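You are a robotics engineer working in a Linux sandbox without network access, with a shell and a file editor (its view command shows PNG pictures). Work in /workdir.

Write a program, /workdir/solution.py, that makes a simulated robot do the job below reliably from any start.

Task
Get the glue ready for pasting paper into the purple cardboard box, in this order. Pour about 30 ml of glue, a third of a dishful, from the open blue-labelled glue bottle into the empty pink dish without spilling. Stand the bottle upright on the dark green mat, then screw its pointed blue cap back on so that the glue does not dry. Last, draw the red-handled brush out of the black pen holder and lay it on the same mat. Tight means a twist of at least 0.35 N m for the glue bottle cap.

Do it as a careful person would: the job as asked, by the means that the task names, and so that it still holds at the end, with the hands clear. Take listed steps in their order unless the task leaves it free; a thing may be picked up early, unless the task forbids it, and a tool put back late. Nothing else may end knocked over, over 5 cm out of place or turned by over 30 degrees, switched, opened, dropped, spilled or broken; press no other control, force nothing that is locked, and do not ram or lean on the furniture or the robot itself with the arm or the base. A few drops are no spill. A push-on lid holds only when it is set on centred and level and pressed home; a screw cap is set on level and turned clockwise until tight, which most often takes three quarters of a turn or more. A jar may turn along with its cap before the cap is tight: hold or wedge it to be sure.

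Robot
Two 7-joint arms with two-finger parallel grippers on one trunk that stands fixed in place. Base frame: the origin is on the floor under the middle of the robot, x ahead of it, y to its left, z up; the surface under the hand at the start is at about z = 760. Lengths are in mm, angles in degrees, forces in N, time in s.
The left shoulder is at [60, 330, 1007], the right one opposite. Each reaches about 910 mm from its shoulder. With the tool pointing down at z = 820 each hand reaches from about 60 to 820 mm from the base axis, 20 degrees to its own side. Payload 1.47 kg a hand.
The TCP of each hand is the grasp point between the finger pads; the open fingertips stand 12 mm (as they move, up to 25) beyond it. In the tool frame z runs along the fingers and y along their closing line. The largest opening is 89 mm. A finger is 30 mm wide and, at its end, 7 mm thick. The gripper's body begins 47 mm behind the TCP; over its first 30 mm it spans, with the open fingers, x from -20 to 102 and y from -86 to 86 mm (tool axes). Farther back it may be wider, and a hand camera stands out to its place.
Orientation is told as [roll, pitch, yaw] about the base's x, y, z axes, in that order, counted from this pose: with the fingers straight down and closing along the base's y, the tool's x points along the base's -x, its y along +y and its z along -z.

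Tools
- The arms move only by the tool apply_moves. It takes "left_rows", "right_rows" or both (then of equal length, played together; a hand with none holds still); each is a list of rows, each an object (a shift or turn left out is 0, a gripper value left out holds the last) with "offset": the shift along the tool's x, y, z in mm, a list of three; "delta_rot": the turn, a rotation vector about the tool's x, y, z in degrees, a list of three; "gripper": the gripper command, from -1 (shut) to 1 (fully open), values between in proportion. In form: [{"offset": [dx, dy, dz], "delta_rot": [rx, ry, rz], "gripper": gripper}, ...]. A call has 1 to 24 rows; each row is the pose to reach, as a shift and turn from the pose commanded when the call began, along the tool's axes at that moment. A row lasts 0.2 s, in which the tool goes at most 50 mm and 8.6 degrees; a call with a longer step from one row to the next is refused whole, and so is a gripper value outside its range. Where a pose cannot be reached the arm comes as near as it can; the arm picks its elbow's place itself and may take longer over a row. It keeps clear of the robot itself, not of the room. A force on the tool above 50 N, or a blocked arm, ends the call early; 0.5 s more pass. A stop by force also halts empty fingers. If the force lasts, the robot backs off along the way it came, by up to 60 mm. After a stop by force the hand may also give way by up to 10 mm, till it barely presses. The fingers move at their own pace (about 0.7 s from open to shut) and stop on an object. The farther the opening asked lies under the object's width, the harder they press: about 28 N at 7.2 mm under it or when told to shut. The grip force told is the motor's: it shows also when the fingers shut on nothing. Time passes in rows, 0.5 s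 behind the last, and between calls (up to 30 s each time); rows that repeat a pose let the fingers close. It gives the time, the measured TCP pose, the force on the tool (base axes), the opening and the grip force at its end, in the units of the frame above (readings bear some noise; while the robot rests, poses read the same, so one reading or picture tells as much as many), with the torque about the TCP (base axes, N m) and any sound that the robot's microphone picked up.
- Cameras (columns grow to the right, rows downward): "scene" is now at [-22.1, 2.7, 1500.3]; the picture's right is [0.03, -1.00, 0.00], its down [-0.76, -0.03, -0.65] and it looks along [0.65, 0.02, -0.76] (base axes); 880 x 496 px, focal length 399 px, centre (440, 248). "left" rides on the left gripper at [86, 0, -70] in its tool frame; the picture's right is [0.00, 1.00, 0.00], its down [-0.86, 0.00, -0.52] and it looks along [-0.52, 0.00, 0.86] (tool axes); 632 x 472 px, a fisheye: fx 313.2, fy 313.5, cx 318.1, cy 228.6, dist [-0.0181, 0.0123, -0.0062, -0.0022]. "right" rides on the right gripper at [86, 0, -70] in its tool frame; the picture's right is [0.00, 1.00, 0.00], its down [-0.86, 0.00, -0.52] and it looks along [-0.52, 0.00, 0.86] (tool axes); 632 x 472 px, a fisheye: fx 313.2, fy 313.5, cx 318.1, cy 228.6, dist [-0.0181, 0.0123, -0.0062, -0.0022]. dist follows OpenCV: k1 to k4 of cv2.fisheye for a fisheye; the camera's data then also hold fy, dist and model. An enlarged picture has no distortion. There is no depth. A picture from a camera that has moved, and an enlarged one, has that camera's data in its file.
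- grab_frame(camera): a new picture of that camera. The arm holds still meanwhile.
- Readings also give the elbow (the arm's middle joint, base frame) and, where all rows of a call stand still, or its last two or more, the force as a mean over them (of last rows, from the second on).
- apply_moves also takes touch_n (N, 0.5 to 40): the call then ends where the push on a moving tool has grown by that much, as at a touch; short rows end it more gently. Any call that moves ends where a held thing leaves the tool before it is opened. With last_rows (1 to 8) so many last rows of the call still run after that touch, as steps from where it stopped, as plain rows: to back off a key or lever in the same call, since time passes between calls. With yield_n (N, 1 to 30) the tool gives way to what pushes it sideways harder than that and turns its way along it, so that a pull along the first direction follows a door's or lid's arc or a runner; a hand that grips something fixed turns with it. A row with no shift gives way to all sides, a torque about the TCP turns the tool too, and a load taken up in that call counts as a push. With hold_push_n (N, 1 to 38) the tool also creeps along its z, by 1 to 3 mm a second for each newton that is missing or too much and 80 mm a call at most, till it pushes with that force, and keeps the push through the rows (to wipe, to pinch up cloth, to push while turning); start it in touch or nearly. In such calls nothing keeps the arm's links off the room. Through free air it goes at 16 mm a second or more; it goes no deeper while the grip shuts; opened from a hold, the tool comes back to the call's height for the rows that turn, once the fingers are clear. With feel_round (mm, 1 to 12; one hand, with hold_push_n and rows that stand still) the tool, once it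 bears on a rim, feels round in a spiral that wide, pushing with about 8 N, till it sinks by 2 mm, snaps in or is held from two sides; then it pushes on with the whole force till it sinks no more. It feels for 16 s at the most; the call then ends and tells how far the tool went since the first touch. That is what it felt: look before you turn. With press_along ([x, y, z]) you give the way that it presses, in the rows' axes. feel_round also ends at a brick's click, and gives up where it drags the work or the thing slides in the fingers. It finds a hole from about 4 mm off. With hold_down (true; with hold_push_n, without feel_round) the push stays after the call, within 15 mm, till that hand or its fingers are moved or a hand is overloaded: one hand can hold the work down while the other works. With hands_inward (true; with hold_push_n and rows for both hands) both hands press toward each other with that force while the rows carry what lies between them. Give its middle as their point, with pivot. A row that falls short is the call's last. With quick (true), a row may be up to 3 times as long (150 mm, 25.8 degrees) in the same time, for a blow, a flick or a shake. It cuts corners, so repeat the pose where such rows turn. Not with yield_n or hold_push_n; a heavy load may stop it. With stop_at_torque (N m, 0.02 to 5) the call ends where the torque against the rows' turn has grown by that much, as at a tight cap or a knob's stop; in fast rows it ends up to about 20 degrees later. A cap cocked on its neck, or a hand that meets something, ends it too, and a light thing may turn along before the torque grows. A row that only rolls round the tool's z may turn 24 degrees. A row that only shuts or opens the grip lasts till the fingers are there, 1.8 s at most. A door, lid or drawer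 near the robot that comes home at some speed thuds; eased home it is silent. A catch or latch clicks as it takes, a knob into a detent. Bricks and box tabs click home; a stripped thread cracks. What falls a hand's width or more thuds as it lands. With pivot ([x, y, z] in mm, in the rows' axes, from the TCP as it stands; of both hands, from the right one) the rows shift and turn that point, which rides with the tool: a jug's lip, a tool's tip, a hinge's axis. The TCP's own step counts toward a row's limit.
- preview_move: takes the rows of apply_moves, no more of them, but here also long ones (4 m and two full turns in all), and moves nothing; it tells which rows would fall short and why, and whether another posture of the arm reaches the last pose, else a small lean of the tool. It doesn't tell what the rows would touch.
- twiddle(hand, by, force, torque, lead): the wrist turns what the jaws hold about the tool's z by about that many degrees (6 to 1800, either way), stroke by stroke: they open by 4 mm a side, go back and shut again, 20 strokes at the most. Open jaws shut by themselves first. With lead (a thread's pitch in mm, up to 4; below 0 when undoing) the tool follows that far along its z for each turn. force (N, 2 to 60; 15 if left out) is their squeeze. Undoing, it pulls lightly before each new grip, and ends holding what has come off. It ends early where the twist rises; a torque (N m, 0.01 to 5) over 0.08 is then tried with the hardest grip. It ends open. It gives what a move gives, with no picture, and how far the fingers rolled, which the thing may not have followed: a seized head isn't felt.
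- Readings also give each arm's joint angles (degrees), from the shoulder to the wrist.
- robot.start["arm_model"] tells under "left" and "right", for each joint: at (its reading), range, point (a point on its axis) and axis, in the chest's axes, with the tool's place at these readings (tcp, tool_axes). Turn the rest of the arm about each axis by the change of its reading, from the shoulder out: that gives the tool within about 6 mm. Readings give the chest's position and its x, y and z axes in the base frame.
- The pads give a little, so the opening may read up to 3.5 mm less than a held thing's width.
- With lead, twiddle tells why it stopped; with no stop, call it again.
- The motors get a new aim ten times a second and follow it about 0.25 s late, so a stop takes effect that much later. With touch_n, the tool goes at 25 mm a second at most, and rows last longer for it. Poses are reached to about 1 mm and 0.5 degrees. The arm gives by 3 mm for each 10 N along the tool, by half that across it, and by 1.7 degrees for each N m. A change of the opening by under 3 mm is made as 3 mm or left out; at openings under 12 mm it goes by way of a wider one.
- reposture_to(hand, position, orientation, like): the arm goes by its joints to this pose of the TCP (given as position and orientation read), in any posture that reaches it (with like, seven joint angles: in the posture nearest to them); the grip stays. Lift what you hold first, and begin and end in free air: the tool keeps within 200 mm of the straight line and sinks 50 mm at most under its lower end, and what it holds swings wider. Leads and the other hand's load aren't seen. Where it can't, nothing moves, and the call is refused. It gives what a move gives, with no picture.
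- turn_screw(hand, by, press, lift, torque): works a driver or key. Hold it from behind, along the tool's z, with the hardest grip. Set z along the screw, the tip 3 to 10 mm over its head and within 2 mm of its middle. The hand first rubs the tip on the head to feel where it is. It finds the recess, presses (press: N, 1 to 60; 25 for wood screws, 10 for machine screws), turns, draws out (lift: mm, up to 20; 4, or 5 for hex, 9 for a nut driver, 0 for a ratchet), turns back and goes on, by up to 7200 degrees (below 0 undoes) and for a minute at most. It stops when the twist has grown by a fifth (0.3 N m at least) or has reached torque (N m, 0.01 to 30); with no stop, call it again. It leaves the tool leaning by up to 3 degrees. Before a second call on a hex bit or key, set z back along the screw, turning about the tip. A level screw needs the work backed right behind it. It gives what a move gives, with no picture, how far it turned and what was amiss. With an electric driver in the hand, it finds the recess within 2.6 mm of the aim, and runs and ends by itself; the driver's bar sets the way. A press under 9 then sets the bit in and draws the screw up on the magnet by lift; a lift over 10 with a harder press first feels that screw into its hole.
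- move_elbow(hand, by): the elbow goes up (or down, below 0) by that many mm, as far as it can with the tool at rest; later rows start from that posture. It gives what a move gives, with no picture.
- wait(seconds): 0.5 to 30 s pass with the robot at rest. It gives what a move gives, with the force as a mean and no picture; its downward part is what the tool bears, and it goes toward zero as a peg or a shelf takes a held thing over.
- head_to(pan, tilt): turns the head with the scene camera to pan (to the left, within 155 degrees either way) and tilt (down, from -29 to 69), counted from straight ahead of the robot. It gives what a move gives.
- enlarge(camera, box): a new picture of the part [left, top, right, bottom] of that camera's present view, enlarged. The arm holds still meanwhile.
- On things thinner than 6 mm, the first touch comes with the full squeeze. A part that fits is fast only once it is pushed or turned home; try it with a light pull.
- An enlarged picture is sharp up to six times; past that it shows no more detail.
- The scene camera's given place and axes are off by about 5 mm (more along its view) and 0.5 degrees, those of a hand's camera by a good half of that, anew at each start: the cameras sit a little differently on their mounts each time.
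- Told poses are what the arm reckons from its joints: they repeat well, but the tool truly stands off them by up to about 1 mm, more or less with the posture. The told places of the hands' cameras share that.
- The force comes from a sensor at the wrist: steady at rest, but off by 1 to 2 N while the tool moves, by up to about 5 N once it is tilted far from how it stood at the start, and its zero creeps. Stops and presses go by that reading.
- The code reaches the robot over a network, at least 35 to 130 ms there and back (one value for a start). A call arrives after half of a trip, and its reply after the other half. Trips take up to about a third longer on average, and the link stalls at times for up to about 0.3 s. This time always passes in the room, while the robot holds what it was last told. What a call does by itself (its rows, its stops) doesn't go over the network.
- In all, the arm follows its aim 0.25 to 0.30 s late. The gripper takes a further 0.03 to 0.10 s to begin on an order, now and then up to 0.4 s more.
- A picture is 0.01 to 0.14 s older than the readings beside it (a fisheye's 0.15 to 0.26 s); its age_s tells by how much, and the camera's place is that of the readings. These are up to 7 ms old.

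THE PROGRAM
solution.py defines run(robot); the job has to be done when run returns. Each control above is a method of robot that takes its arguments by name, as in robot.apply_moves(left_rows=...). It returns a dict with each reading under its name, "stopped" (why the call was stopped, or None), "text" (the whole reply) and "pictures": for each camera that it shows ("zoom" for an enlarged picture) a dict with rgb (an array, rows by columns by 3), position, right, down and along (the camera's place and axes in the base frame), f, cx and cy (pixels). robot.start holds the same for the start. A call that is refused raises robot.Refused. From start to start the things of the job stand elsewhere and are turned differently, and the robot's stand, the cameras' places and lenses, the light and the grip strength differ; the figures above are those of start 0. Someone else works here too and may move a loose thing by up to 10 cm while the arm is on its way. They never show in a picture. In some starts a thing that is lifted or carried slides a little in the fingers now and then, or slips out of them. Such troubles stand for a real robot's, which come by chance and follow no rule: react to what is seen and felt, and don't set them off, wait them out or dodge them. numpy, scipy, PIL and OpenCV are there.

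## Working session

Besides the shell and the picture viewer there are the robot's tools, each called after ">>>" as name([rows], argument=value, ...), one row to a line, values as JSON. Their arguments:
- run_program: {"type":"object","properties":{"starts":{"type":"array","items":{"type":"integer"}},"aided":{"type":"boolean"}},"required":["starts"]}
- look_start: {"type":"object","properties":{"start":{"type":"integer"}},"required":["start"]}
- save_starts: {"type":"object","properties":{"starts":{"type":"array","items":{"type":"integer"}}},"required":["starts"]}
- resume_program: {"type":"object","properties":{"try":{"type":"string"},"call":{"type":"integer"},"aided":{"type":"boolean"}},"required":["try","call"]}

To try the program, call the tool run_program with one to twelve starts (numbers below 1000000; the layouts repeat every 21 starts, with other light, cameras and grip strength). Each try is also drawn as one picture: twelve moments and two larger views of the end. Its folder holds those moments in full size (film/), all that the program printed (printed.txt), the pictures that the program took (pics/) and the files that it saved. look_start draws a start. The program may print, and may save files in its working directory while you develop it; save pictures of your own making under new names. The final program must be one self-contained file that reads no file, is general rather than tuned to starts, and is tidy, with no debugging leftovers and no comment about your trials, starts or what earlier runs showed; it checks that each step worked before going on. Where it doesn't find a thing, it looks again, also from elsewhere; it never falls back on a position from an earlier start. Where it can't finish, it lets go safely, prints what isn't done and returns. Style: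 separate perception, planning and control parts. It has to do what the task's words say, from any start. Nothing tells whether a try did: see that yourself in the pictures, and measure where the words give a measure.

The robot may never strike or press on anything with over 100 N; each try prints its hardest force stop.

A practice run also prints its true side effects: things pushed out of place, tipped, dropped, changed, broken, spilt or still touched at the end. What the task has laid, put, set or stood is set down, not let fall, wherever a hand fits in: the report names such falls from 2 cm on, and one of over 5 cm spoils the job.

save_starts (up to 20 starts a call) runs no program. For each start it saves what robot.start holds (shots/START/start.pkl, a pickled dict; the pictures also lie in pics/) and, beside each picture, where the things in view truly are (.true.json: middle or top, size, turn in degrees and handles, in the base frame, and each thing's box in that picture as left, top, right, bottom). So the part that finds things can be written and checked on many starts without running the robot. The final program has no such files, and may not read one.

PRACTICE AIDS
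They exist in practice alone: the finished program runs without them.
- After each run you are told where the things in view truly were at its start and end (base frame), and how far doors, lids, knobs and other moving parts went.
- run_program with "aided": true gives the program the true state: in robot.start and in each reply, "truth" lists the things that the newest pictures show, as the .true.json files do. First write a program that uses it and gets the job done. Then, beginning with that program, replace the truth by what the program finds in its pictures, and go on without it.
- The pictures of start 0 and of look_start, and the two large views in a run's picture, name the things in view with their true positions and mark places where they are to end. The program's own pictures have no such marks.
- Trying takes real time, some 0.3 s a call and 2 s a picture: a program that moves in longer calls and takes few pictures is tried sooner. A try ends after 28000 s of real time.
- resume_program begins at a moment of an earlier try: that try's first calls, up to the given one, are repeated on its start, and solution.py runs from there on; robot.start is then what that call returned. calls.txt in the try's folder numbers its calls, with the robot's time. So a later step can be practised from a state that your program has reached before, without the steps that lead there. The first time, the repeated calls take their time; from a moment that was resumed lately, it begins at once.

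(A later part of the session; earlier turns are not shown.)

```bash
cd /workdir && cat parts/1_head.py parts/2_perception.py
```

```text
"""Pour glue into the dish, stand and cap the bottle on the mat, and lay the brush beside it.

Lengths are in mm, angles in degrees, and poses are 4 x 4 matrices in the robot's base frame.
The file has four parts: geometry, perception, planning and control.
"""
import itertools
from collections import namedtuple
from contextlib import closing

import cv2
import numpy as np
from scipy.spatial.transform import Rotation

TABLE = 760.0
MAT_TOP = 765.0
MAT_DEPTH = 300.0
MAT_WIDTH = 440.0
BOTTLE_HEIGHT = 148.0
BOTTLE_RADIUS = 26.0
NECK_RADIUS = 11.0
CAP_HEIGHT = 42.0
CAP_RADIUS = 14.0
SKIRT_MIDDLE = 8.0      # of the cap's ribbed part, from its foot
DISH_HEIGHT = 35.0
DISH_RADIUS = 40.0
BRUSH_LENGTH = 198.0


class Trouble(Exception):
    """A step did not work out; the message says how."""


# ======================================================================== geometry

X, Y, Z = np.eye(3)
TOOL_DOWN = np.diag([-1.0, 1.0, -1.0, 1.0])


def unit(vector):
    vector = np.asarray(vector, float)
    return vector / np.linalg.norm(vector, axis=-1, keepdims=True)


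def shift(offset):
    pose = np.eye(4)
    pose[:3, 3] = offset
    return pose


def turn(axis, degrees):
    pose = np.eye(4)
    pose[:3, :3] = Rotation.from_rotvec(unit(axis) * degrees, degrees=True).as_matrix()
    return pose


def turn_about(point, axis, degrees):
    return shift(point) @ turn(axis, degrees) @ shift(-np.asarray(point))


def frame_along(origin, axis):
    """A pose at origin whose z is axis, reached from the upright by the shortest turn."""
    hinge = np.cross(Z, axis)
    if np.linalg.norm(hinge) < 1e-9:
        hinge = X
    return shift(origin) @ turn(hinge, angle_between(Z, axis))


def place(pose, points):
    """Points given in a pose's own frame, told in the outer frame."""
    return np.asarray(points) @ pose[:3, :3].T + pose[:3, 3]


def angle_between(a, b):
    return float(np.degrees(np.arccos(np.clip(unit(a) @ unit(b), -1, 1))))


def azimuth(vector):
    return float(np.degrees(np.arctan2(vector[1], vector[0])))


def apart(a, b):
    """Distance of two points as seen from above."""
    return float(np.hypot(a[0] - b[0], a[1] - b[1]))


def pose_from_reading(position, orientation):
    pose = shift(position)
    pose[:3, :3] = Rotation.from_euler('xyz', orientation, degrees=True).as_matrix()
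    return pose @ TOOL_DOWN


def orientation_reading(pose):
    return Rotation.from_matrix((pose @ TOOL_DOWN)[:3, :3]).as_euler('xyz', degrees=True).tolist()


def turn_between(start, end):
    """The rotation vector, in the outer frame, that turns start into end."""
    change = end[..., :3, :3] @ np.swapaxes(start[..., :3, :3], -1, -2)
    return Rotation.from_matrix(change).as_rotvec(degrees=True)


def blend(start, end, part):
    """The pose (or poses) a part of the way from start to end, going straight and turning evenly."""
    pose = start + part * (end - start)
    spin = Rotation.from_rotvec(part * turn_between(start, end), degrees=True)
    pose[..., :3, :3] = spin.as_matrix() @ start[..., :3, :3]
    return pose


def steps_between(start, end, step, step_angle):
    length = np.linalg.norm(end[..., :3, 3] - start[..., :3, 3], axis=-1).max()
    angle = np.linalg.norm(turn_between(start, end), axis=-1).max()
    return max(1, int(np.ceil(max(length / step, angle / step_angle))))


def subdivide(start, corners, step, step_angle):
    """The way from start through corners, in steps no longer than step and step_angle."""
    poses = []
    for corner in corners:
        count = steps_between(start, corner, step, step_angle)
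        poses += [blend(start, corner, i / count) for i in range(1, count + 1)]
        start = corner
    return poses


# ====================================================================== perception

# Colours as ranges of log(red / green) and log(blue / green), after white balance.
COLOURS = {
    'blue': ((-2.0, 0.02), (0.36, 3.0)),
    'pink': ((0.13, 0.60), (-0.10, 0.22)),
    'red': ((0.55, 3.0), (-0.60, 0.40)),
    'green': ((-4.0, -0.42), (-0.50, 0.0)),
    'purple': ((0.08, 0.45), (0.30, 1.0)),
    'teal': ((-1.2, -0.22), (0.02, 0.24)),
}

# Round things as stacked cones (height, radius, height, radius, part). Parts above 0 bear
# the thing's colour, part 0 may or may not, and part -1 does not.
Shape = namedtuple('Shape', 'name colour cones middle size least_score')
BOTTLE = Shape('glue bottle', 'blue', (
    (0, 25, 11, 26, -1), (12, 26, 87, 26, 1), (88, 26, 99, 25.5, -1), (99, 25.5, 126, 11.5, -1),
    (128, 14, 131, 14, 2), (131, 10.5, 148, 10.5, 0)), 50, 52, 0.35)
CAP = Shape('cap', 'blue', (
    (0, 13.9, 15.8, 13.8, 1), (17, 5.5, 41.8, 1.8, 2)), 14, 28, 0.72)
DISH = Shape('dish', 'pink', (
    (0, 30, 33, 39, -1), (34, 40, 35, 40, 1), (35.1, 34, 35.2, 34, 0)), 35, 80, 0.45)
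RING = Shape('neck ring', 'blue', (
    (128.7, 13.7, 130.3, 13.7, 1), (130.4, 11.5, 130.5, 11.5, 0)), 130, 28, 0.35)
CAP_ON = Shape('cap on the bottle', 'blue', (
    (128, 14, 135, 14, 0), (136, 13.9, 151.8, 13.8, 1), (153, 5.5, 177.8, 1.8, 2)), 150, 28, 0.7)
BYSTANDER = Shape('small bottle', 'teal', (
    (6, 23, 34, 23, 1), (36, 23, 80, 23, -1), (80, 23, 110, 15, -1)), 20, 46, 0.1)

CIRCLE = np.array([[np.cos(a), np.sin(a), 0] for a in np.linspace(0, 2 * np.pi, 24, endpoint=False)])
Sighting = namedtuple('Sighting', 'pose score')


def colour_gains(picture):
    """Channel gains that make a picture of the mostly grey room neutral."""
    rgb = picture['rgb'][::4, ::4].reshape(-1, 3).astype(float) + 1
    bright = rgb[rgb.sum(1) > np.median(rgb.sum(1))]
    return 1 / np.median(bright / bright.mean(1, keepdims=True), axis=0)


class View:
    """One picture with the camera that took it."""

    def __init__(self, picture, gains, offset=np.zeros(3)):
        self.offset = offset
        self.axes = np.array([picture['right'], picture['down'], picture['along']], float)
        self.origin = picture['position'] + offset @ self.axes
        self.focal = np.array([picture['f'], picture.get('fy', picture['f'])], float)
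        self.centre = np.array([picture['cx'], picture['cy']], float)
        self.fisheye = picture['dist'] if picture.get('model') == 'fisheye' else None
        self.rgb = cv2.GaussianBlur(picture['rgb'].astype(np.float32), (0, 0), 0.7) * np.float32(gains)
        self.size = np.array(self.rgb.shape[1::-1])
        logs = np.log(self.rgb + 4)
        self.redness = logs[..., 0] - logs[..., 1]
        self.blueness = logs[..., 2] - logs[..., 1]
        self._paints = {}

    def paint(self, colour):
        """How much each pixel has the colour, from 0 to 1."""
        if colour not in self._paints:
            inside = [np.minimum(value - low, high - value)
                      for value, (low, high) in zip((self.redness, self.blueness), COLOURS[colour])]
            lit = np.clip((self.rgb.max(2) - 18) / 10, 0, 1)
            self._paints[colour] = np.clip(0.5 + np.minimum(*inside) / 0.1, 0, 1) * lit
        return self._paints[colour]

    def _bent(self, angle):
        return angle * (1 + sum(k * angle ** (2 * i + 2) for i, k in enumerate(self.fisheye)))

    def project(self, points):
        local = (np.asarray(points, float) - self.origin) @ self.axes.T
        if self.fisheye is None:
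            flat = local[..., :2] / np.maximum(local[..., 2:], 1.0)
        else:
            radius = np.linalg.norm(local[..., :2], axis=-1, keepdims=True) + 1e-9
            angle = np.minimum(np.arctan2(radius, local[..., 2:]), 1.4)
            flat = local[..., :2] / radius * self._bent(angle)
        return flat * self.focal + self.centre - 0.5

    def rays(self, pixels):
        flat = (np.asarray(pixels, float) + 0.5 - self.centre) / self.focal
        if self.fisheye is not None:
            radius = np.linalg.norm(flat, axis=-1, keepdims=True) + 1e-9
            angle = radius
            for _ in range(6):
                angle = angle * radius / self._bent(angle)
            flat = flat / radius * np.tan(np.minimum(angle, 1.5))
        return unit(np.concatenate([flat, np.ones_like(flat[..., :1])], axis=-1) @ self.axes)

    def at_height(self, pixels, height):
        """Where the pixels' rays come down to a height."""
        rays = self.rays(pixels)
        reach = (height - self.origin[2]) / np.minimum(rays[..., 2:], -1e-3)
        return self.origin + reach * rays

    def scale(self, point):
        """Pixels per mm at a point."""
        return self.focal[0] / np.linalg.norm(np.asarray(point) - self.origin)

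    def shows(self, point, margin=0):
        pixel = self.project(point)
        return bool(np.all(pixel >= margin) and np.all(pixel < self.size - margin))

    def box_round(self, point, radius):
        """A square round a point, inside the picture, for an enlargement."""
        half = min(radius * self.scale(point), self.size[1] / 2 - 1)
        middle = np.clip(self.project(point), half, self.size - half - 1)
        return [*(middle - half).tolist(), *(middle + half).tolist()]

    def patches(self, colour, least=6):
        """The pixels of each connected patch of a colour, largest first."""
        mask = cv2.morphologyEx(np.uint8(self.paint(colour) > 0.5), cv2.MORPH_CLOSE, np.ones((3, 3)))
        _, labels, stats, _ = cv2.connectedComponentsWithStats(mask)
        areas = stats[1:, cv2.CC_STAT_AREA]
        return [np.argwhere(labels == i + 1)[:, ::-1] for i in np.argsort(-areas)[:25] if areas[i] >= least]


def likeness(view, shape, pose):
    """How well the shape, drawn at a pose, covers its colour and no more: 1 at best."""
    cones = np.array(shape.cones, float)
    ends = cones[:, :4].reshape(-1, 2, 2, 1, 1)
    outlines = view.project(place(pose, ends[:, :, 0] * Z + ends[:, :, 1] * CIRCLE)).reshape(len(cones), -1, 2)
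    border = max(2.5, 5 * view.scale(pose[:3, 3]))
    low = np.clip(outlines.min((0, 1)) - border, 0, view.size).astype(int)
    high = np.clip(outlines.max((0, 1)) + border + 2, 0, view.size).astype(int)
    if np.any(high - low < 3):
        return -1.0
    fine = max(1, int(160 / max(high - low)))
    paint = view.paint(shape.colour)[low[1]:high[1], low[0]:high[0]]
    paint = cv2.resize(paint, None, fx=fine, fy=fine)
    hulls = [cv2.convexHull(np.int32(((outline - low + 0.5) * fine - 0.5) * 16)) for outline in outlines]
    canvas = np.zeros(paint.shape, np.int8)
    cv2.polylines(canvas, hulls, True, -1, int(2 * border * fine), shift=4)
    eye = (view.origin - pose[:3, 3]) @ pose[:3, 2]
    for i in np.argsort(-np.abs(cones[:, [0, 2]].mean(1) - eye)):
        cv2.fillConvexPoly(canvas, hulls[i], int(cones[i, 4]), shift=4)

    def share(part):
        pixels = paint[canvas == part]
        return float(pixels.mean()) if pixels.size > 5 else 0.0

    return np.mean([share(part) for part in set(cones[:, 4]) if part > 0]) - 1.5 * share(-1)


def climb(score, count, step, finest, span):
    """The count parameters at which score is highest: a grid round zero, then a pattern search."""
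    best = step * np.array(max(itertools.product(range(-span, span + 1), repeat=count),
                               key=lambda node: score(step * np.array(node)) - 1e-3 * np.abs(node).sum()))
    top = score(best)
    moves = [s * e for e in np.eye(count) for s in (1, -1)]
    moves += [s * a + t * b for a, b in itertools.combinations(np.eye(count), 2) for s in (1, -1) for t in (1, -1)]
    for _ in range(60):
        values = [score(best + step * move) for move in moves]
        if max(values) > top + 1e-4:
            best, top = best + step * moves[int(np.argmax(values))], max(values)
        elif step > finest:
            step /= 2
        else:
            break
    return best, top


def fit_standing(view, shape, foot, step=4.0, span=0):
    """The best fit of an upright thing near foot, at foot's height."""
    def posed(offset):
        return shift(foot + np.append(offset, 0))

    offset, score = climb(lambda offset: likeness(view, shape, posed(offset)), 2, step,
                          max(0.15, 0.3 / view.scale(foot)), span)
    return Sighting(posed(offset), score)


def fallen_cap(point, heading, tilt):
    """The pose of a cap that lies with its skirt on a point and its nozzle toward a heading."""
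    height = CAP_RADIUS * np.sin(np.radians(tilt)) - SKIRT_MIDDLE * np.cos(np.radians(tilt))
    return shift(point + height * Z) @ turn(Z, heading) @ turn(Y, tilt) @ shift(-SKIRT_MIDDLE * Z)


def fit_fallen_cap(view, point):
    """The best fit near a point of a cap that lies on its skirt, or on its skirt and its tip."""
    def fit(heading, tilt):
        def posed(change):
            return fallen_cap(point + np.append(change[:2], 0), heading + 3 * change[2], tilt)

        change, score = climb(lambda change: likeness(view, CAP, posed(change)), 3, 4.0, 0.5, 0)
        return Sighting(posed(change), score)

    guesses = sorted(itertools.product(range(0, 360, 20), (90, 115)),
                     key=lambda guess: -likeness(view, CAP, fallen_cap(point, *guess)))
    return max((fit(*guess) for guess in guesses[:4]), key=lambda sighting: sighting.score)


def fit_resting(view, shape, foot):
    """The best fit of a thing on the table: upright or, if it is the cap, perhaps on its side."""
    upright = fit_standing(view, shape, foot)
    if shape is not CAP or upright.score > 0.88:
        return upright
    return max(upright, fit_fallen_cap(view, upright.pose[:3, 3]), key=lambda sighting: sighting.score)


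def fit_held(view, shape, tool, hold):
    """The best fit, in the tool's frame, of a thing that may have slid or swung between the pads."""
    def moved(change):
        return shift(0.4 * change[0] * Y) @ turn(Y, change[1]) @ hold @ shift(change[2] * Z)

    change, score = climb(lambda change: likeness(view, shape, tool @ moved(change)), 3, 4.0, 0.3, 3)
    return Sighting(moved(change), score)


def calibration(views, points):
    """The true place of a point of known height that views put at points, and their camera's offset.

    The offset is how far the camera sits from its told place, along its own axes.
    """
    rows, levels = [0.25 * np.eye(5)[2:]], [np.zeros(3)]
    for view, point in zip(views, points):
        ray = unit(point - view.origin)
        across = np.eye(3) - np.outer(ray, ray)
        rows.append(np.hstack([across[:, :2], -across @ view.axes.T]))
        levels.append(across @ (view.origin - view.offset @ view.axes - point[2] * Z))
    answer = np.linalg.lstsq(np.vstack(rows), np.concatenate(levels), rcond=None)[0]
    return np.append(answer[:2], points[0][2]), answer[2:]


def within_reach(point):
    return 170 < point[0] < 960 and abs(point[1]) < 560


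def candidates(view, shape):
    """Sightings of what might be the thing standing on the table, the likeliest first."""
    sightings = []
    for patch in view.patches(shape.colour):
        seed = view.at_height(patch.mean(0), TABLE + shape.middle)
        area = len(patch) / view.scale(seed) ** 2 / shape.size ** 2
        if within_reach(seed) and 0.08 < area < 8:
            sightings.append(fit_standing(view, shape, np.append(seed[:2], TABLE), shape.size / 12, 4))
    return sorted(sightings, key=lambda sighting: -sighting.score)


def flat_points(view, colour, height):
    """The largest patch of a colour within reach, laid out at a height; it may be empty."""
    for patch in view.patches(colour, least=200):
        points = view.at_height(patch, height)
        if within_reach(points[np.argmin(points[:, 0])]):
            return points
    return np.zeros((0, 3))


def find_mat(view):
    """The pose of the mat's near right corner, with x pointing away from the robot, or None."""
    points = flat_points(view, 'green', MAT_TOP)
    if len(points) == 0:
        return None
    front = points[points[:, 0] < points[:, 0].min() + 220]
    _, sides, heading = cv2.minAreaRect(np.float32(front[:, :2]))
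    if min(sides) < 150:
        return None
    mat = turn(Z, (heading + 45) % 90 - 45)
    low = np.percentile(place(mat.T, front), 0.3, axis=0)
    return mat @ shift([low[0], low[1], MAT_TOP])


def find_mat_corner(view, mat):
    """The mat's corner in the frame of its supposed pose; an edge that does not show counts as in place."""
    pixels = np.argwhere(view.paint('green') > 0.5)[:, ::-1]
    points = place(np.linalg.inv(mat), view.at_height(pixels, MAT_TOP))
    corner = np.zeros(3)
    for across, along in ((0, 1), (1, 0)):
        strip = points[(np.abs(points[:, across]) < 50) & (np.abs(points[:, along] - 150) < 130), across]
        if len(strip) > 300 and abs(np.percentile(strip, 1)) < 30:
            corner[across] = np.percentile(strip, 1)
    return corner


def find_bystanders(view, mat):
    """The feet of small bottles that stand before or beside the mat."""
    feet = [pose[:3, 3] for pose, score in candidates(view, BYSTANDER) if score > BYSTANDER.least_score]
    return [foot for foot in feet if foot[0] < mat[0, 3] - 25 or foot[1] < mat[1, 3]]


def find_box_front(view):
    """The two ends of the foot of the purple box's near face, or None."""
    points = flat_points(view, 'purple', MAT_TOP)
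    if len(points) == 0:
        return None
    foot = points[points[:, 0] < points[:, 0].min() + 30]
    return np.array([[foot[:, 0].min(), y] for y in (foot[:, 1].min(), foot[:, 1].max())])


Stroke = namedtuple('Stroke', 'origin normal ends pixels')
Rod = namedtuple('Rod', 'end direction length')


def red_strokes(view):
    """Thin straight red patches, the longest first: each as its plane of sight and its end rays."""
    strokes = []
    for patch in view.patches('red', least=40):
        rays = view.rays(patch)
        _, spread, (_, along, normal) = np.linalg.svd(rays, full_matrices=False)
        if spread[1] > 4.5 * spread[2]:
            ends = rays[np.argsort(rays @ along)[[0, -1]]]
            strokes.append(Stroke(view.origin, normal, unit(ends - np.outer(ends @ normal, normal)), patch))
    return sorted(strokes, key=lambda stroke: stroke.ends[0] @ stroke.ends[1])


def stroke_near(view, rod):
    """The longest stroke that runs about where a rod is expected, or None."""
    middle = rod.end + rod.length / 2 * rod.direction
    for stroke in red_strokes(view):
        if (angle_between(stroke.ends.sum(0), middle - view.origin) < 20
                and abs(stroke.normal @ rod.direction) < 0.5):
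            return stroke
    return None


def rod_between(first, last):
    return Rod(first, unit(last - first), np.linalg.norm(last - first))


def lies_flat(rod):
    return abs(rod.direction[2]) < 0.5


def rod_in_holder(view, stroke):
    """The red handle from one view, supposing that the brush stands in the pen holder."""
    upper, lower = view.project(view.origin + 100 * stroke.ends[np.argsort(-stroke.ends[:, 2])])
    return rod_between(view.at_height(upper, TABLE + 177), view.at_height(lower, TABLE + 72))


def rod_lying(view, stroke):
    """The red handle from one view, supposing that the brush lies; it is thickest near the bristles."""
    points = view.at_height(stroke.pixels, MAT_TOP + 3)
    bulk = np.average(points, axis=0, weights=np.linalg.norm(points - view.origin, axis=1) ** 3)
    ends = view.at_height(view.project(view.origin + 100 * stroke.ends), MAT_TOP + 3)
    return rod_between(*sorted(ends, key=lambda end: -apart(end, bulk)))


def find_brush(view, mat):
    """The red handle, standing in the holder beside the mat or lying somewhere, or None."""
    for stroke in red_strokes(view):
        standing, lying = rod_in_holder(view, stroke), rod_lying(view, stroke)
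        x, y, _ = place(np.linalg.inv(mat), standing.end)
        if 40 < x < 340 and -380 < y < -60 and 90 < standing.length < 145:
            return standing
        if within_reach(lying.end) and 95 < lying.length < 160:
            return lying
    return None


def rod_from_strokes(strokes, guess):
    """The red handle in space from its strokes in several views, pointing about as guess does."""
    normals = np.array([stroke.normal for stroke in strokes])
    direction = np.linalg.svd(normals)[2][-1]
    direction *= np.sign(direction @ guess.direction)
    levels = [stroke.normal @ stroke.origin for stroke in strokes]
    point = np.linalg.lstsq(np.vstack([normals, direction]), levels + [0], rcond=None)[0]
    spans = [sorted(np.linalg.lstsq(np.column_stack([direction, -ray]), stroke.origin - point, rcond=None)[0][0]
                    for ray in stroke.ends) for stroke in strokes]
    first, last = np.median(spans, axis=0)
    return Rod(point + first * direction, direction, last - first)


def glue_share(view, dish):
    """The share of the dish's mouth that glue covers, seen from above."""
    reach = np.arange(-50, 50.1, 0.25)
    grid = dish + np.dstack([*np.meshgrid(reach, reach), np.full((len(reach),) * 2, DISH_HEIGHT)])
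    pixels = np.float32(view.project(grid))
    redness = cv2.GaussianBlur(cv2.remap(view.redness, pixels, None, cv2.INTER_LINEAR), (0, 0), 2)
    outlines, _ = cv2.findContours(np.uint8(redness > 0.18), cv2.RETR_EXTERNAL, cv2.CHAIN_APPROX_SIMPLE)
    if not outlines:
        return None
    mouth = np.zeros(redness.shape, np.uint8)
    cv2.fillConvexPoly(mouth, cv2.convexHull(max(outlines, key=cv2.contourArea)), 1)
    if not 0.75 < mouth.sum() / 16 / (np.pi * DISH_RADIUS ** 2) < 1.15:
        return None
    inner = cv2.erode(mouth, np.ones((13, 13))) > 0
    return float(np.sum(redness[inner] < 0.15) / mouth.sum())


def glue_in_dish(view, dish):
    """The glue in the dish in ml: it first spreads over the floor, then rises up the sloping wall."""
    share = glue_share(view, dish)
    if share is None:
        raise Trouble('cannot see into the dish')
    return float(np.interp(share, (0.01, 0.23, 0.47, 0.515, 0.553, 0.585, 0.7), (0, 5, 13, 20, 29, 37, 70)))
```

```bash
cd /workdir && cat parts/3_planning.py
```

```text
# ======================================================================== planning

GRIP_HEIGHT = 72.0      # where the bottle is taken for pouring
STEADY_HEIGHT = 55.0    # where it is held while the cap goes on
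CARRY_HEIGHT = 58.0     # of the bottle's foot above the table
WANTED = 30.0           # ml of glue
ENOUGH = 27.0
LOOK_TILT = 55.0        # too little for glue to run, and the hand's camera sees the dish
MOST_TILT = 104.0
POUR_ROLL = 50.0        # the hand's place round the bottle, from straight above it
CAP_LEAN = 15.0         # a leaning hand reaches farther
STROKE = 60.0           # of the cap between two grips
THREAD_PITCH = 3.0
BRUSH_GRIP = 40.0       # from the end of the handle
BRUSH_SLANT = 60.0      # of the fingers to the brush
BOTTLE_SPOT = np.array([49.0, 170.0, 0.0])    # on the mat, from its near right corner
BRUSH_SPOT = np.array([45.0, 44.0, 0.0])      # of the handle's end

Block = namedtuple('Block', 'x y half_x half_y radius top')


def post(foot, radius, height):
    return Block(foot[0], foot[1], 0, 0, radius, foot[2] + height)


def slab(x_from, x_to, y_from, y_to, top):
    return Block((x_from + x_to) / 2, (y_from + y_to) / 2, (x_to - x_from) / 2, (y_to - y_from) / 2, 0, top)


class Scene:
    """What has been seen on the table, and the room that it takes."""

    def __init__(self):
        self.mat = None
        self.box_front = None
        self.bystanders = []
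        self.feet = {}
        self.bottle_top = RING      # or CAP_ON
        self.fallen_cap = None
        self.brush = None

    def note(self, shape, pose):
        self.feet[shape.name] = self.grounded(pose[:3, 3])
        if shape is CAP:
            self.fallen_cap = pose if pose[2, 2] < 0.5 else None

    def bottle_in_place(self):
        return apart(self.feet[BOTTLE.name], place(self.mat, BOTTLE_SPOT)) < 30

    def brush_in_place(self):
        ends = (self.brush.end, self.brush.end + self.brush.length * self.brush.direction)
        return lies_flat(self.brush) and all(self.on_mat(end) for end in ends)

    def on_mat(self, point):
        x, y, _ = place(np.linalg.inv(self.mat), point)
        return 0 < x < MAT_DEPTH and 0 < y < MAT_WIDTH

    def grounded(self, point):
        """The point brought to the height of what lies under it."""
        return np.append(point[:2], MAT_TOP if self.on_mat(point) else TABLE)

    def blocks(self, leave_out=()):
        x, y = self.mat[:2, 3]
        blocks = [slab(150, 3000, -3000, 3000, TABLE - 4),
                  Block(-70, 0, 0, 0, 100, 1700),                 # the robot's mast
                  Block(60, 330, 0, 0, 65, 1060), Block(60, -330, 0, 0, 65, 1060),   # and shoulders
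                  slab(x + 340, 3000, -3000, 3000, 3000),         # the wall behind the mat
                  slab(x - 35, 3000, -3000, y - 35, TABLE + 45),  # craft things beside the mat,
                  slab(x - 40, 3000, -3000, y - 120, TABLE + 75),  # the taller the farther off
                  slab(x + 150, 3000, -3000, y - 10, TABLE + 112)]
        if self.box_front is not None:
            (front, right), (_, left) = self.box_front
            blocks.append(slab(front - 10, front + 190, right - 15, left + 15, TABLE + 285))
        blocks += [post(foot, 32, 118) for foot in self.bystanders]
        if self.bottle_top is CAP_ON:
            leave_out = (*leave_out, CAP.name)
        sizes = {BOTTLE.name: (BOTTLE_RADIUS + 4, BOTTLE_HEIGHT + 32), CAP.name: (CAP_RADIUS, CAP_HEIGHT),
                 DISH.name: (DISH_RADIUS, DISH_HEIGHT)}
        return blocks + [post(foot, *sizes[name]) for name, foot in self.feet.items() if name not in leave_out]


def gripper_balls(opening):
    """Balls (x, y, z, radius in the tool's frame) that cover the gripper and its camera."""
    half = opening / 2
    sides = ((half + 4, 9, 12), (half + 7, -10, 15), (half + 17, -36, 17), (half / 2 + 36, -62, 20), (14, -105, 36))
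    middle = [(0, 0, -70, 26), (0, 0, -145, 42), (0, 0, -185, 44), (0, 0, -235, 50),
              (-42, 0, -90, 24), (88, 0, -76, 24), (55, 0, -105, 14)]
    return np.array([(0, sign * y, z, radius) for sign in (1, -1) for y, z, radius in sides] + middle, float)


def load_balls(hold, heights, radii):
    """Balls along the axis of a thing whose pose in the tool's frame is hold."""
    return np.column_stack([place(hold, np.outer(heights, Z)), radii])


def bottle_balls(hold):
    return load_balls(hold, (24, 50, 80, 108, 138), (29, 28, 28, 22, 13))


def clearance(centres, radii, blocks, others):
    """The least gap between each set of balls and the blocks or the other balls."""
    gap = np.full(len(centres), np.inf)
    for block in blocks:
        across = np.abs(centres[..., :2] - block[:2]) - block[2:4]
        side = np.linalg.norm(np.maximum(across, 0), axis=-1) + np.minimum(across.max(-1), 0) - block.radius
        above = centres[..., 2] - block.top
        outside = np.hypot(np.maximum(side, 0), np.maximum(above, 0)) + np.minimum(np.maximum(side, above), 0)
        gap = np.minimum(gap, (outside - radii).min(1))
    for *centre, radius in others:
        gap = np.minimum(gap, (np.linalg.norm(centres - centre, axis=-1) - radii).min(1) - radius)
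    return gap


class Arm:
    """The kinematics of one arm, worked for many postures at once."""

    def __init__(self, model, chest):
        self.rest = np.array(model['at'], float)
        self.low, self.high = np.array(model['range'], float).T
        self.points = place(chest, model['point'])
        self.axes = unit(model['axis']) @ chest[:3, :3].T
        tool = shift(model['tcp'])
        tool[:3, :3] = np.array(model['tool_axes']).T
        self.tool = chest @ tool

    def forward(self, postures):
        """The tool's pose, and a point on and the direction of each joint's axis."""
        frame = np.tile(np.eye(4), (len(postures), 1, 1))
        points, axes = np.zeros((2, len(postures), 7, 3))
        for i, (point, axis) in enumerate(zip(self.points, self.axes)):
            points[:, i] = frame[:, :3, :3] @ point + frame[:, :3, 3]
            axes[:, i] = frame[:, :3, :3] @ axis
            spin = Rotation.from_rotvec(np.outer(postures[:, i] - self.rest[i], axis), degrees=True)
            frame[:, :3, :3] = frame[:, :3, :3] @ spin.as_matrix()
            frame[:, :3, 3] = points[:, i] - frame[:, :3, :3] @ point
        return frame @ self.tool, points, axes

    def solve(self, postures, goals, rounds):
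        """The nearest postures that reach the goals, what they miss by, and how nimble they are."""
        for done in range(rounds + 1):
            tool, points, axes = self.forward(postures)
            miss = np.hstack([(goals[..., :3, 3] - tool[:, :3, 3]) / 300, np.radians(turn_between(tool, goals))])
            jacobian = np.dstack([np.cross(axes, tool[:, None, :3, 3] - points) / 300, axes])
            square = np.swapaxes(jacobian, 1, 2) @ jacobian
            if done < rounds:
                change = np.degrees(jacobian @ np.linalg.solve(square + 1e-4 * np.eye(6), miss[..., None]))[..., 0]
                change /= np.maximum(1, np.abs(change).max(1, keepdims=True) / 25)
                postures = np.clip(postures + change, self.low, self.high)
        return postures, 300 * np.linalg.norm(miss, axis=1), np.sqrt(np.abs(np.linalg.eigvalsh(square)[:, 0]))

    def balls(self, postures, tool_balls):
        """Centres and radii of balls that cover the arm from the elbow on, with those in the tool."""
        tool, points, axes = self.forward(postures)
        wrist, elbow = points[:, 5], points[:, 3]
        back = axes[:, 4] * np.sum((elbow - wrist) * axes[:, 4], axis=1, keepdims=True)
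        links = [elbow, wrist + 40 * axes[:, 5], wrist - 40 * axes[:, 5]]
        links += [wrist + part * back for part in (0.22, 0.44, 0.66, 0.88)]
        hand = tool_balls[:, :3] @ np.swapaxes(tool[:, :3, :3], 1, 2) + tool[:, None, :3, 3]
        return np.hstack([np.stack(links, axis=1), hand]), np.append([72, 48, 48, 66, 62, 58, 58], tool_balls[:, 3])

    def body(self, posture, opening):
        """The balls of one posture, as an obstacle for the other arm."""
        centres, radii = self.balls(np.array([posture], float), gripper_balls(opening))
        return np.column_stack([centres[0], radii])


Obstacles = namedtuple('Obstacles', 'blocks balls')
Plan = namedtuple('Plan', 'merit first last choices')


class Ways:
    """A bundle of alternative ways for one arm, which grows stage by stage and keeps its best.

    A way's room is the least of its margins to obstacles, joint limits and singular postures,
    each as a share of what is ample; its travel is the joints' turning in degrees.
    """

    KEPT = 120

    def __init__(self, arm, postures, poses):
        self.arm = arm
        self.first = self.postures = np.array(postures, float)
        self.poses = np.array(poses, float)
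        self.room = np.ones(len(self.first))
        self.travel = np.zeros(len(self.first))
        self.choices = [()] * len(self.first)

    @classmethod
    def leaping(cls, arm, posture, options, goal, tool_balls, obstacles):
        """Ways that begin by moving the joints from a posture to any that reaches goal(option)."""
        spread = np.random.default_rng(0).uniform(-1, 1, (36, 7))
        seeds = (40, -15, -20, 115, 0, 30, 0) + spread * (70, 65, 70, 30, 90, 80, 130)
        goals = np.repeat([goal(option) for option in options], len(seeds), axis=0)
        postures, miss, _ = arm.solve(np.tile(seeds, (len(options), 1)), goals, 24)
        ways = cls(arm, postures, goals)
        ways.choices = [(option,) for option in options for _ in seeds]
        ways._take(np.flatnonzero(miss < 1))
        for part in np.linspace(0.125, 1, 8):
            ways._check(posture + part * (ways.postures - posture), tool_balls, obstacles, limits=part == 1)
        ways.travel += 0.5 * np.abs(ways.postures - posture).sum(1)
        ways._take(np.flatnonzero(ways.room > 0))
        return ways

    def _take(self, index):
        for name in ('first', 'postures', 'poses', 'room', 'travel'):
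            setattr(self, name, getattr(self, name)[index])
        self.choices = [self.choices[i] for i in index]

    def _check(self, postures, tool_balls, obstacles, limits=True):
        if len(postures) == 0:
            return
        gap = clearance(*self.arm.balls(postures, tool_balls), *obstacles)
        self.room = np.minimum(self.room, np.where(gap > 0, gap / 25 + 0.2, -1))
        if limits:
            margin = np.minimum(postures - self.arm.low, self.arm.high - postures).min(1)
            self.room = np.minimum(self.room, (margin - 5) / 20)

    def merits(self):
        return self.room - self.travel / 2500

    def branch(self, options):
        """Go on from the best ways of each choice so far with each of the options."""
        counts, ranks = {}, np.zeros(len(self.choices))
        for i in np.argsort(-self.merits()):
            ranks[i] = counts[self.choices[i]] = counts.get(self.choices[i], 0) + 1
        self._take(np.repeat(np.argsort(0.15 * ranks - self.merits())[:self.KEPT], len(options)))
        self.choices = [choice + (option,) for choice, option in zip(self.choices, itertools.cycle(options))]
        return self

    def go(self, corners, tool_balls, obstacles):
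        """Follow the poses corners(*choices) as the robot would, and drop the ways that fail."""
        known = {choice: corners(*choice) for choice in set(self.choices)}
        for leg in range(len(next(iter(known.values()), ()))):
            if not self.choices:
                break
            goals = np.array([known[choice][leg] for choice in self.choices])
            count = steps_between(self.poses, goals, 70, 20)
            for i in range(1, count + 1):
                postures, miss, nimble = self.arm.solve(self.postures, blend(self.poses, goals, i / count), 3)
                self.travel += np.abs(postures - self.postures).sum(1)
                self.room = np.minimum(self.room, np.where(miss < 3, (nimble - 0.08) / 0.2, -1))
                self._check(postures, tool_balls, obstacles)
                self.postures = postures
            self.poses = goals
            self._take(np.flatnonzero(self.room > 0))
        return self

    def best(self):
        if not self.choices:
            return None
        i = int(np.argmax(self.merits()))
        return Plan(self.merits()[i], self.first[i], self.postures[i], self.choices[i])


def aim(point, heading, lean, roll=0.0):
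    """The tool at a point, leaning from straight down toward a heading; roll 180 puts the camera on top."""
    return shift(point) @ turn(Z, heading) @ turn(Y, -lean) @ TOOL_DOWN @ turn(Z, roll)


def raised(pose, height):
    return shift(height * Z) @ pose


def drawn_back(pose, distance):
    """The pose moved level, against the way that the fingers point."""
    return shift(-distance * unit(pose[:3, 2] * [1, 1, 0])) @ pose


def on_fingertips(pose, height):
    """The pose raised or lowered until the lower corner of its fingertips is at a height."""
    return raised(pose, height - place(pose, [(-15, 0, 25), (15, 0, 25)])[:, 2].min())


def gripped(tool, pose):
    """The pose in the tool's frame of a thing that the pads have pushed to their middle."""
    hold = np.linalg.inv(tool) @ pose
    return shift(-hold[1, 3] * Y) @ hold


def bottle_grip(foot, heading):
    return aim(foot + GRIP_HEIGHT * Z, heading, 65, 180) @ shift(-3 * Z)


def bottle_approach(foot, heading):
    """Poses from which to look at the bottle, far and near, and the pose that takes it."""
    grip = bottle_grip(foot, heading)
    return [raised(drawn_back(grip, 120), 170), drawn_back(grip, 95), grip]


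NOMINAL_HOLD = np.linalg.inv(bottle_grip(np.zeros(3), 0))


def pouring(dish, style, tilt, hold, lip_height=None):
    """The tool's pose with the bottle's lip over the dish; style is the pour's heading and side."""
    heading, side = style
    if lip_height is None:
        drop = BOTTLE_HEIGHT * np.cos(np.radians(tilt)) + 15 * np.sin(np.radians(tilt))
        lip_height = max(DISH_HEIGHT + 37, drop + 42)
    bottle = (shift(dish + lip_height * Z) @ turn(Z, heading) @ shift(-3 * X) @ turn(Y, tilt)
              @ shift([-NECK_RADIUS, 0, -BOTTLE_HEIGHT]) @ turn(Z, side * POUR_ROLL))
    return bottle @ np.linalg.inv(hold)


def upright_over(dish, style, hold):
    return pouring(dish, style, 0, hold, BOTTLE_HEIGHT + CARRY_HEIGHT)


def looking_over(dish, style, hold):
    return pouring(dish, style, LOOK_TILT, hold, 165)


def tipping(dish, style, tilt, hold):
    """The way from the look at the dish to a tilt."""
    return [pouring(dish, style, between, hold) for between in np.linspace(LOOK_TILT + 5, tilt, 5)]


def bottle_landing(spot, heading, hold):
    """Poses that bring the bottle before the spot, over it and onto it."""
    down = shift(spot) @ turn(Z, heading) @ np.linalg.inv(hold)
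    over = raised(down, CARRY_HEIGHT - 5)
    return [drawn_back(over, 70), over, down]


def backing_off(grip):
    return [drawn_back(grip, 90), raised(drawn_back(grip, 120), 170)]


POUR_STYLES = list(itertools.product(range(-180, 180, 20), (1, -1)))
LANDING_HEADINGS = range(-60, 61, 15)


def add_pour(ways, scene, hold, others):
    """Extend ways that hold the bottle by pouring into the dish and coming upright again."""
    dish, held = scene.feet[DISH.name], np.vstack([gripper_balls(52), bottle_balls(hold)])

    def corners(*choices):
        style = choices[-1]
        ends = [upright_over(dish, style, hold), looking_over(dish, style, hold)]
        return ends + [pouring(dish, style, tilt, hold) for tilt in (65, 83, MOST_TILT)] + ends[::-1]

    return ways.branch(POUR_STYLES).go(corners, held, Obstacles(scene.blocks([BOTTLE.name]), others))


def add_landing(ways, scene, hold, others):
    """Extend ways that hold the bottle by standing it on the mat and backing off."""
    spot, blocks = place(scene.mat, BOTTLE_SPOT), scene.blocks([BOTTLE.name])
    ways.branch(LANDING_HEADINGS).go(lambda *choices: bottle_landing(spot, choices[-1], hold)[:2],
                                     np.vstack([gripper_balls(52), bottle_balls(hold)]), Obstacles(blocks, others))
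    return ways.go(lambda *choices: [down := bottle_landing(spot, choices[-1], hold)[2], *backing_off(down)],
                   gripper_balls(89), Obstacles(blocks, others))


def ways_to_bottle(arm, posture, scene, others):
    """Ways to look at the bottle, take it from the side and lift it."""
    foot, empty = scene.feet[BOTTLE.name], gripper_balls(89)
    around, without = Obstacles(scene.blocks(), others), Obstacles(scene.blocks([BOTTLE.name]), others)
    ways = Ways.leaping(arm, posture, range(-180, 180, 15), lambda heading: bottle_approach(foot, heading)[0],
                        empty, around)
    ways.go(lambda heading: bottle_approach(foot, heading)[1:], empty, without)
    return ways.go(lambda heading: [raised(bottle_grip(foot, heading), CARRY_HEIGHT)], gripper_balls(52), without)


def plan_bottle(arm, posture, scene, to_pour, others):
    """A plan to take the bottle, pour from it if that is still to do, and stand it on the mat."""
    ways = ways_to_bottle(arm, posture, scene, others)
    if to_pour:
        add_pour(ways, scene, NOMINAL_HOLD, others)
    return add_landing(ways, scene, NOMINAL_HOLD, others).best()


def first_tilt(weight):
    """The tilt at which a bottle of this weight gives a small first portion."""
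    return float(np.clip(84 - 7 * (weight - 1.7), 72, 84.5))


def next_tilt(tilt, poured):
    """The tilt for the next portion; the steps shrink as the dish fills, since thick glue lags."""
    return min(MOST_TILT, tilt + float(np.clip((WANTED - poured) / 12, 0.3, 2.5)))


def cap_grip(foot, heading):
    """The pose that takes the cap by its ribbed skirt."""
    return aim(foot + 12.6 * Z, heading, CAP_LEAN, 180) @ shift(-18 * Z)


def cap_looks(foot, heading):
    """Two poses from which to see the cap from different sides."""
    return [raised(cap_grip(foot, heading + offset), 55) for offset in (35, -35)]


NOMINAL_CAP_HOLD = np.linalg.inv(cap_grip(np.zeros(3), 0))


def over_mouth(bottle, heading, height, hold=NOMINAL_CAP_HOLD):
    """The pose that has the cap's foot at a height above the bottle's mouth."""
    return shift(bottle + (BOTTLE_HEIGHT + height) * Z) @ turn(Z, heading) @ np.linalg.inv(hold)


def neck_approach(bottle, heading, hold=NOMINAL_CAP_HOLD):
    """Poses that bring the cap over the bottle, to where the hand's camera sees the neck past it."""
    return [drawn_back(over_mouth(bottle, heading, 60, hold), distance) for distance in (55, 12)]


def carrying(grip, bottle):
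    """Poses that lift the cap and keep it low until it has to rise before the bottle."""
    ahead = (bottle - grip[:3, 3]) * [1, 1, 0]
    spare, lifted = np.linalg.norm(ahead) - 220, raised(grip, 55)
    return [lifted, shift(spare * unit(ahead)) @ lifted if spare > 0 else raised(grip, 210)]


def screwing(pose, axis, angle):
    """Poses that turn a cap clockwise about an upright axis and follow its thread down."""
    return [raised(turn_about(axis, Z, -part) @ pose, -part * THREAD_PITCH / 360)
            for part in np.linspace(0, angle, int(angle / 4) + 2)[1:]]


def add_screwing(ways, scene, others):
    """Extend ways that hold the cap by carrying it to the bottle and turning it there."""
    bottle, balls = scene.feet[BOTTLE.name], gripper_balls(38)
    facing = round(azimuth(bottle - ways.arm.points[0]))
    ways.branch([facing + (offset if facing < 0 else -offset) for offset in (10, 20)])
    ways.go(lambda *choices: neck_approach(bottle, choices[-1]), balls, Obstacles(scene.blocks([CAP.name]), others))
    turns = ((STROKE / 2, 10), (STROKE / 2, -12), (-STROKE / 2, -12), (0, -12), (0, 60))
    return ways.go(lambda *choices: [over_mouth(bottle, choices[-1] + angle, height) for angle, height in turns],
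                   balls, Obstacles(scene.blocks([CAP.name, BOTTLE.name]), others))


def plan_cap(arm, posture, scene, others):
    """A plan to look at the cap, take it from above and screw it on."""
    foot, balls = scene.feet[CAP.name], gripper_balls(60)
    around = Obstacles(scene.blocks([CAP.name]), others)

    def corners(heading):
        grip = cap_grip(foot, heading)
        return [*cap_looks(foot, heading), raised(grip, 55), raised(grip, 12), *carrying(grip, scene.feet[BOTTLE.name])]

    ways = Ways.leaping(arm, posture, range(-180, 180, 15), lambda heading: raised(cap_grip(foot, heading), 200),
                        balls, around)
    return add_screwing(ways.go(corners, balls, around), scene, others).best()


def plan_tightening(arm, posture, scene, others):
    """A plan to screw down a cap that is on the bottle already."""
    ways = Ways.leaping(arm, posture, [0], lambda heading: neck_approach(scene.feet[BOTTLE.name], heading)[0],
                        gripper_balls(60), Obstacles(scene.blocks([CAP.name]), others))
    return add_screwing(ways, scene, others).best()


# Ways to take a fallen cap: the tool's lean and roll, and by how much it then turns the cap up.
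# Those without a turn only fetch the cap to where there is more room.
Pickup = namedtuple('Pickup', 'lean roll righting')
PICKUPS = (Pickup(32, 0, 90), Pickup(56, 180, 90), Pickup(0, 0, 0), Pickup(0, 180, 0))


def fallen_cap_grip(scene, pickup):
    """The pose that takes the fallen cap by its skirt from the nozzle's side."""
    skirt = place(scene.fallen_cap, SKIRT_MIDDLE * Z)
    grip = aim(skirt, azimuth(-scene.fallen_cap[:3, 2]), pickup.lean, pickup.roll) @ shift(-14 * Z)
    return on_fingertips(grip, scene.feet[CAP.name][2] + 2.5)


def standing_up(scene, pickup, spot, spin):
    """Poses that lift the fallen cap, turn it toward upright and bring it to a spot."""
    grip, skirt = fallen_cap_grip(scene, pickup), place(scene.fallen_cap, SKIRT_MIDDLE * Z)

    def on_the_way(part, height):
        turned = turn(Z, part * spin) @ turn(np.cross(scene.fallen_cap[:3, 2], Z), part * pickup.righting)
        return on_fingertips(shift(skirt + part * (spot - skirt)) @ turned @ shift(-skirt) @ grip, spot[2] + height)

    return [raised(grip, 55), on_the_way(0.5, 60), on_the_way(1, 55), on_the_way(1, 12)]


def plan_standing_cap(arm, posture, scene, spot, others):
    """A plan to take the fallen cap and stand it on a spot."""
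    balls, around = gripper_balls(50), Obstacles(scene.blocks([CAP.name]), others)
    ways = Ways.leaping(arm, posture, PICKUPS, lambda pickup: raised(fallen_cap_grip(scene, pickup), 150),
                        balls, around)
    ways.travel += [0 if pickup.righting else 2500 for pickup, in ways.choices]
    ways.go(lambda pickup: [raised(fallen_cap_grip(scene, pickup), 5)], balls, around)
    ways.branch(range(-210, 211, 30))
    return ways.go(lambda pickup, spin: standing_up(scene, pickup, spot, spin), balls, around).best()


def screwing_body(arm, posture, bottle, heading):
    """The balls that an arm over the bottle takes up in the course of a stroke."""
    goals = np.array([over_mouth(bottle, heading + angle, -13) for angle in (-STROKE / 2, 0, STROKE / 2)])
    postures, _, _ = arm.solve(np.tile(posture, (len(goals), 1)), goals, 10)
    return np.vstack([arm.body(posture, 38) for posture in postures])


def stepping_back(grip):
    """Poses that take the steadying hand out from under the other one."""
    near = drawn_back(grip @ shift(-40 * Z), 45)
    return [near, raised(drawn_back(near, 70), 90)]


def steadying(foot, heading):
    """Poses that lead to a hold on the standing bottle which leaves its neck free."""
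    grip = aim(foot + STEADY_HEIGHT * Z, heading, 55) @ shift(-10 * Z)
    return [*stepping_back(grip)[::-1], grip]


def plan_steadying(arm, posture, scene, others, others_later):
    """A plan to hold the bottle, clear of the other arm as it waits and as it later turns the cap."""
    foot, blocks = scene.feet[BOTTLE.name], scene.blocks([CAP.name, BOTTLE.name])
    ways = Ways.leaping(arm, posture, range(-70, 71, 10), lambda heading: steadying(foot, heading)[0],
                        gripper_balls(89), Obstacles(scene.blocks([CAP.name]), others))
    ways.go(lambda heading: steadying(foot, heading)[1:], gripper_balls(76), Obstacles(blocks, others))
    ways.go(lambda heading: steadying(foot, heading)[2:], gripper_balls(52), Obstacles(blocks, others_later))
    return ways.best()


def brush_pose(rod):
    """A pose at the end of the brush's handle, with z toward the bristles."""
    return frame_along(rod.end, rod.direction)


def brush_grip(rod, style):
    """The pose that takes the handle; style is the side from which it comes and the tool's roll."""
    side, roll = style
    grip = (brush_pose(rod) @ shift(BRUSH_GRIP * Z) @ turn(Z, side) @ turn(Y, BRUSH_SLANT) @ turn(Z, roll)
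            @ shift(-11 * Z))
    return on_fingertips(grip, MAT_TOP + 10) if lies_flat(rod) else grip


def brush_styles(rod, roll):
    """The grips that come from above: for a lying brush, only the one with its pads upright."""
    styles = sorted(((side, roll) for side in range(0, 360, 10)), key=lambda style: brush_grip(rod, style)[2, 2])
    return styles[:1] if lies_flat(rod) else [style for style in styles if brush_grip(rod, style)[2, 2] < -0.2]


def brush_approach(rod, style):
    grip = brush_grip(rod, style)
    return [raised(grip @ shift(-120 * Z), 60), grip @ shift(-70 * Z), grip]


def drawing_out(rod, grip):
    """Poses that ease the brush off the holder's rim and draw it out, or lift it where it lies."""
    if lies_flat(rod):
        return [raised(grip, 10), raised(grip, 150)]
    foot = rod.end + BRUSH_LENGTH * rod.direction
    easing = turn_about(foot, np.cross(Z, rod.direction) + 1e-6 * X, angle_between(-rod.direction, Z) / 3)
    out = -easing[:3, :3] @ rod.direction
    return [shift(length * out) @ easing @ grip for length in (12, 155)]


def brush_landing(spot, heading, hold):
    """Poses that bring the brush down with its end on the spot, its bristles a little lower."""
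    along = hold[:3, 2]
    across = unit(np.cross(along, Z))
    level = np.eye(4)
    level[:3, :3] = along, across, np.cross(along, across)
    down = turn(Z, heading) @ turn(Y, 4) @ level
    down = on_fingertips(shift(spot - place(down, hold[:3, 3])) @ down, spot[2])
    return [shift([-50, -40, 190]) @ down, raised(down, 70), raised(down, 18), down]


def add_laying(ways, scene, hold, others):
    """Extend ways that hold the brush by bringing it down to the mat."""
    spot, around = place(scene.mat, BRUSH_SPOT), Obstacles(scene.blocks(), others)
    held = np.vstack([gripper_balls(28), load_balls(hold, np.linspace(80, BRUSH_LENGTH - 8, 6), [10] * 6)])
    ways.branch(range(5, 36, 10)).go(lambda *choices: brush_landing(spot, choices[-1], hold)[:2], held, around)
    return ways.go(lambda *choices: brush_landing(spot, choices[-1], hold)[2:3], gripper_balls(28), around)


def plan_brush(arm, posture, scene, roll, others):
    """A plan to take the brush by its handle, draw it out and lay it down."""
    rod, around, balls = scene.brush, Obstacles(scene.blocks(), others), gripper_balls(40)
    styles = brush_styles(rod, roll)
    ways = Ways.leaping(arm, posture, styles, lambda style: brush_approach(rod, style)[0], balls, around)
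    ways.go(lambda style: brush_approach(rod, style)[1:] + drawing_out(rod, brush_grip(rod, style)), balls, around)
    return add_laying(ways, scene, np.linalg.inv(brush_grip(rod, styles[0])) @ brush_pose(rod), others).best()
```

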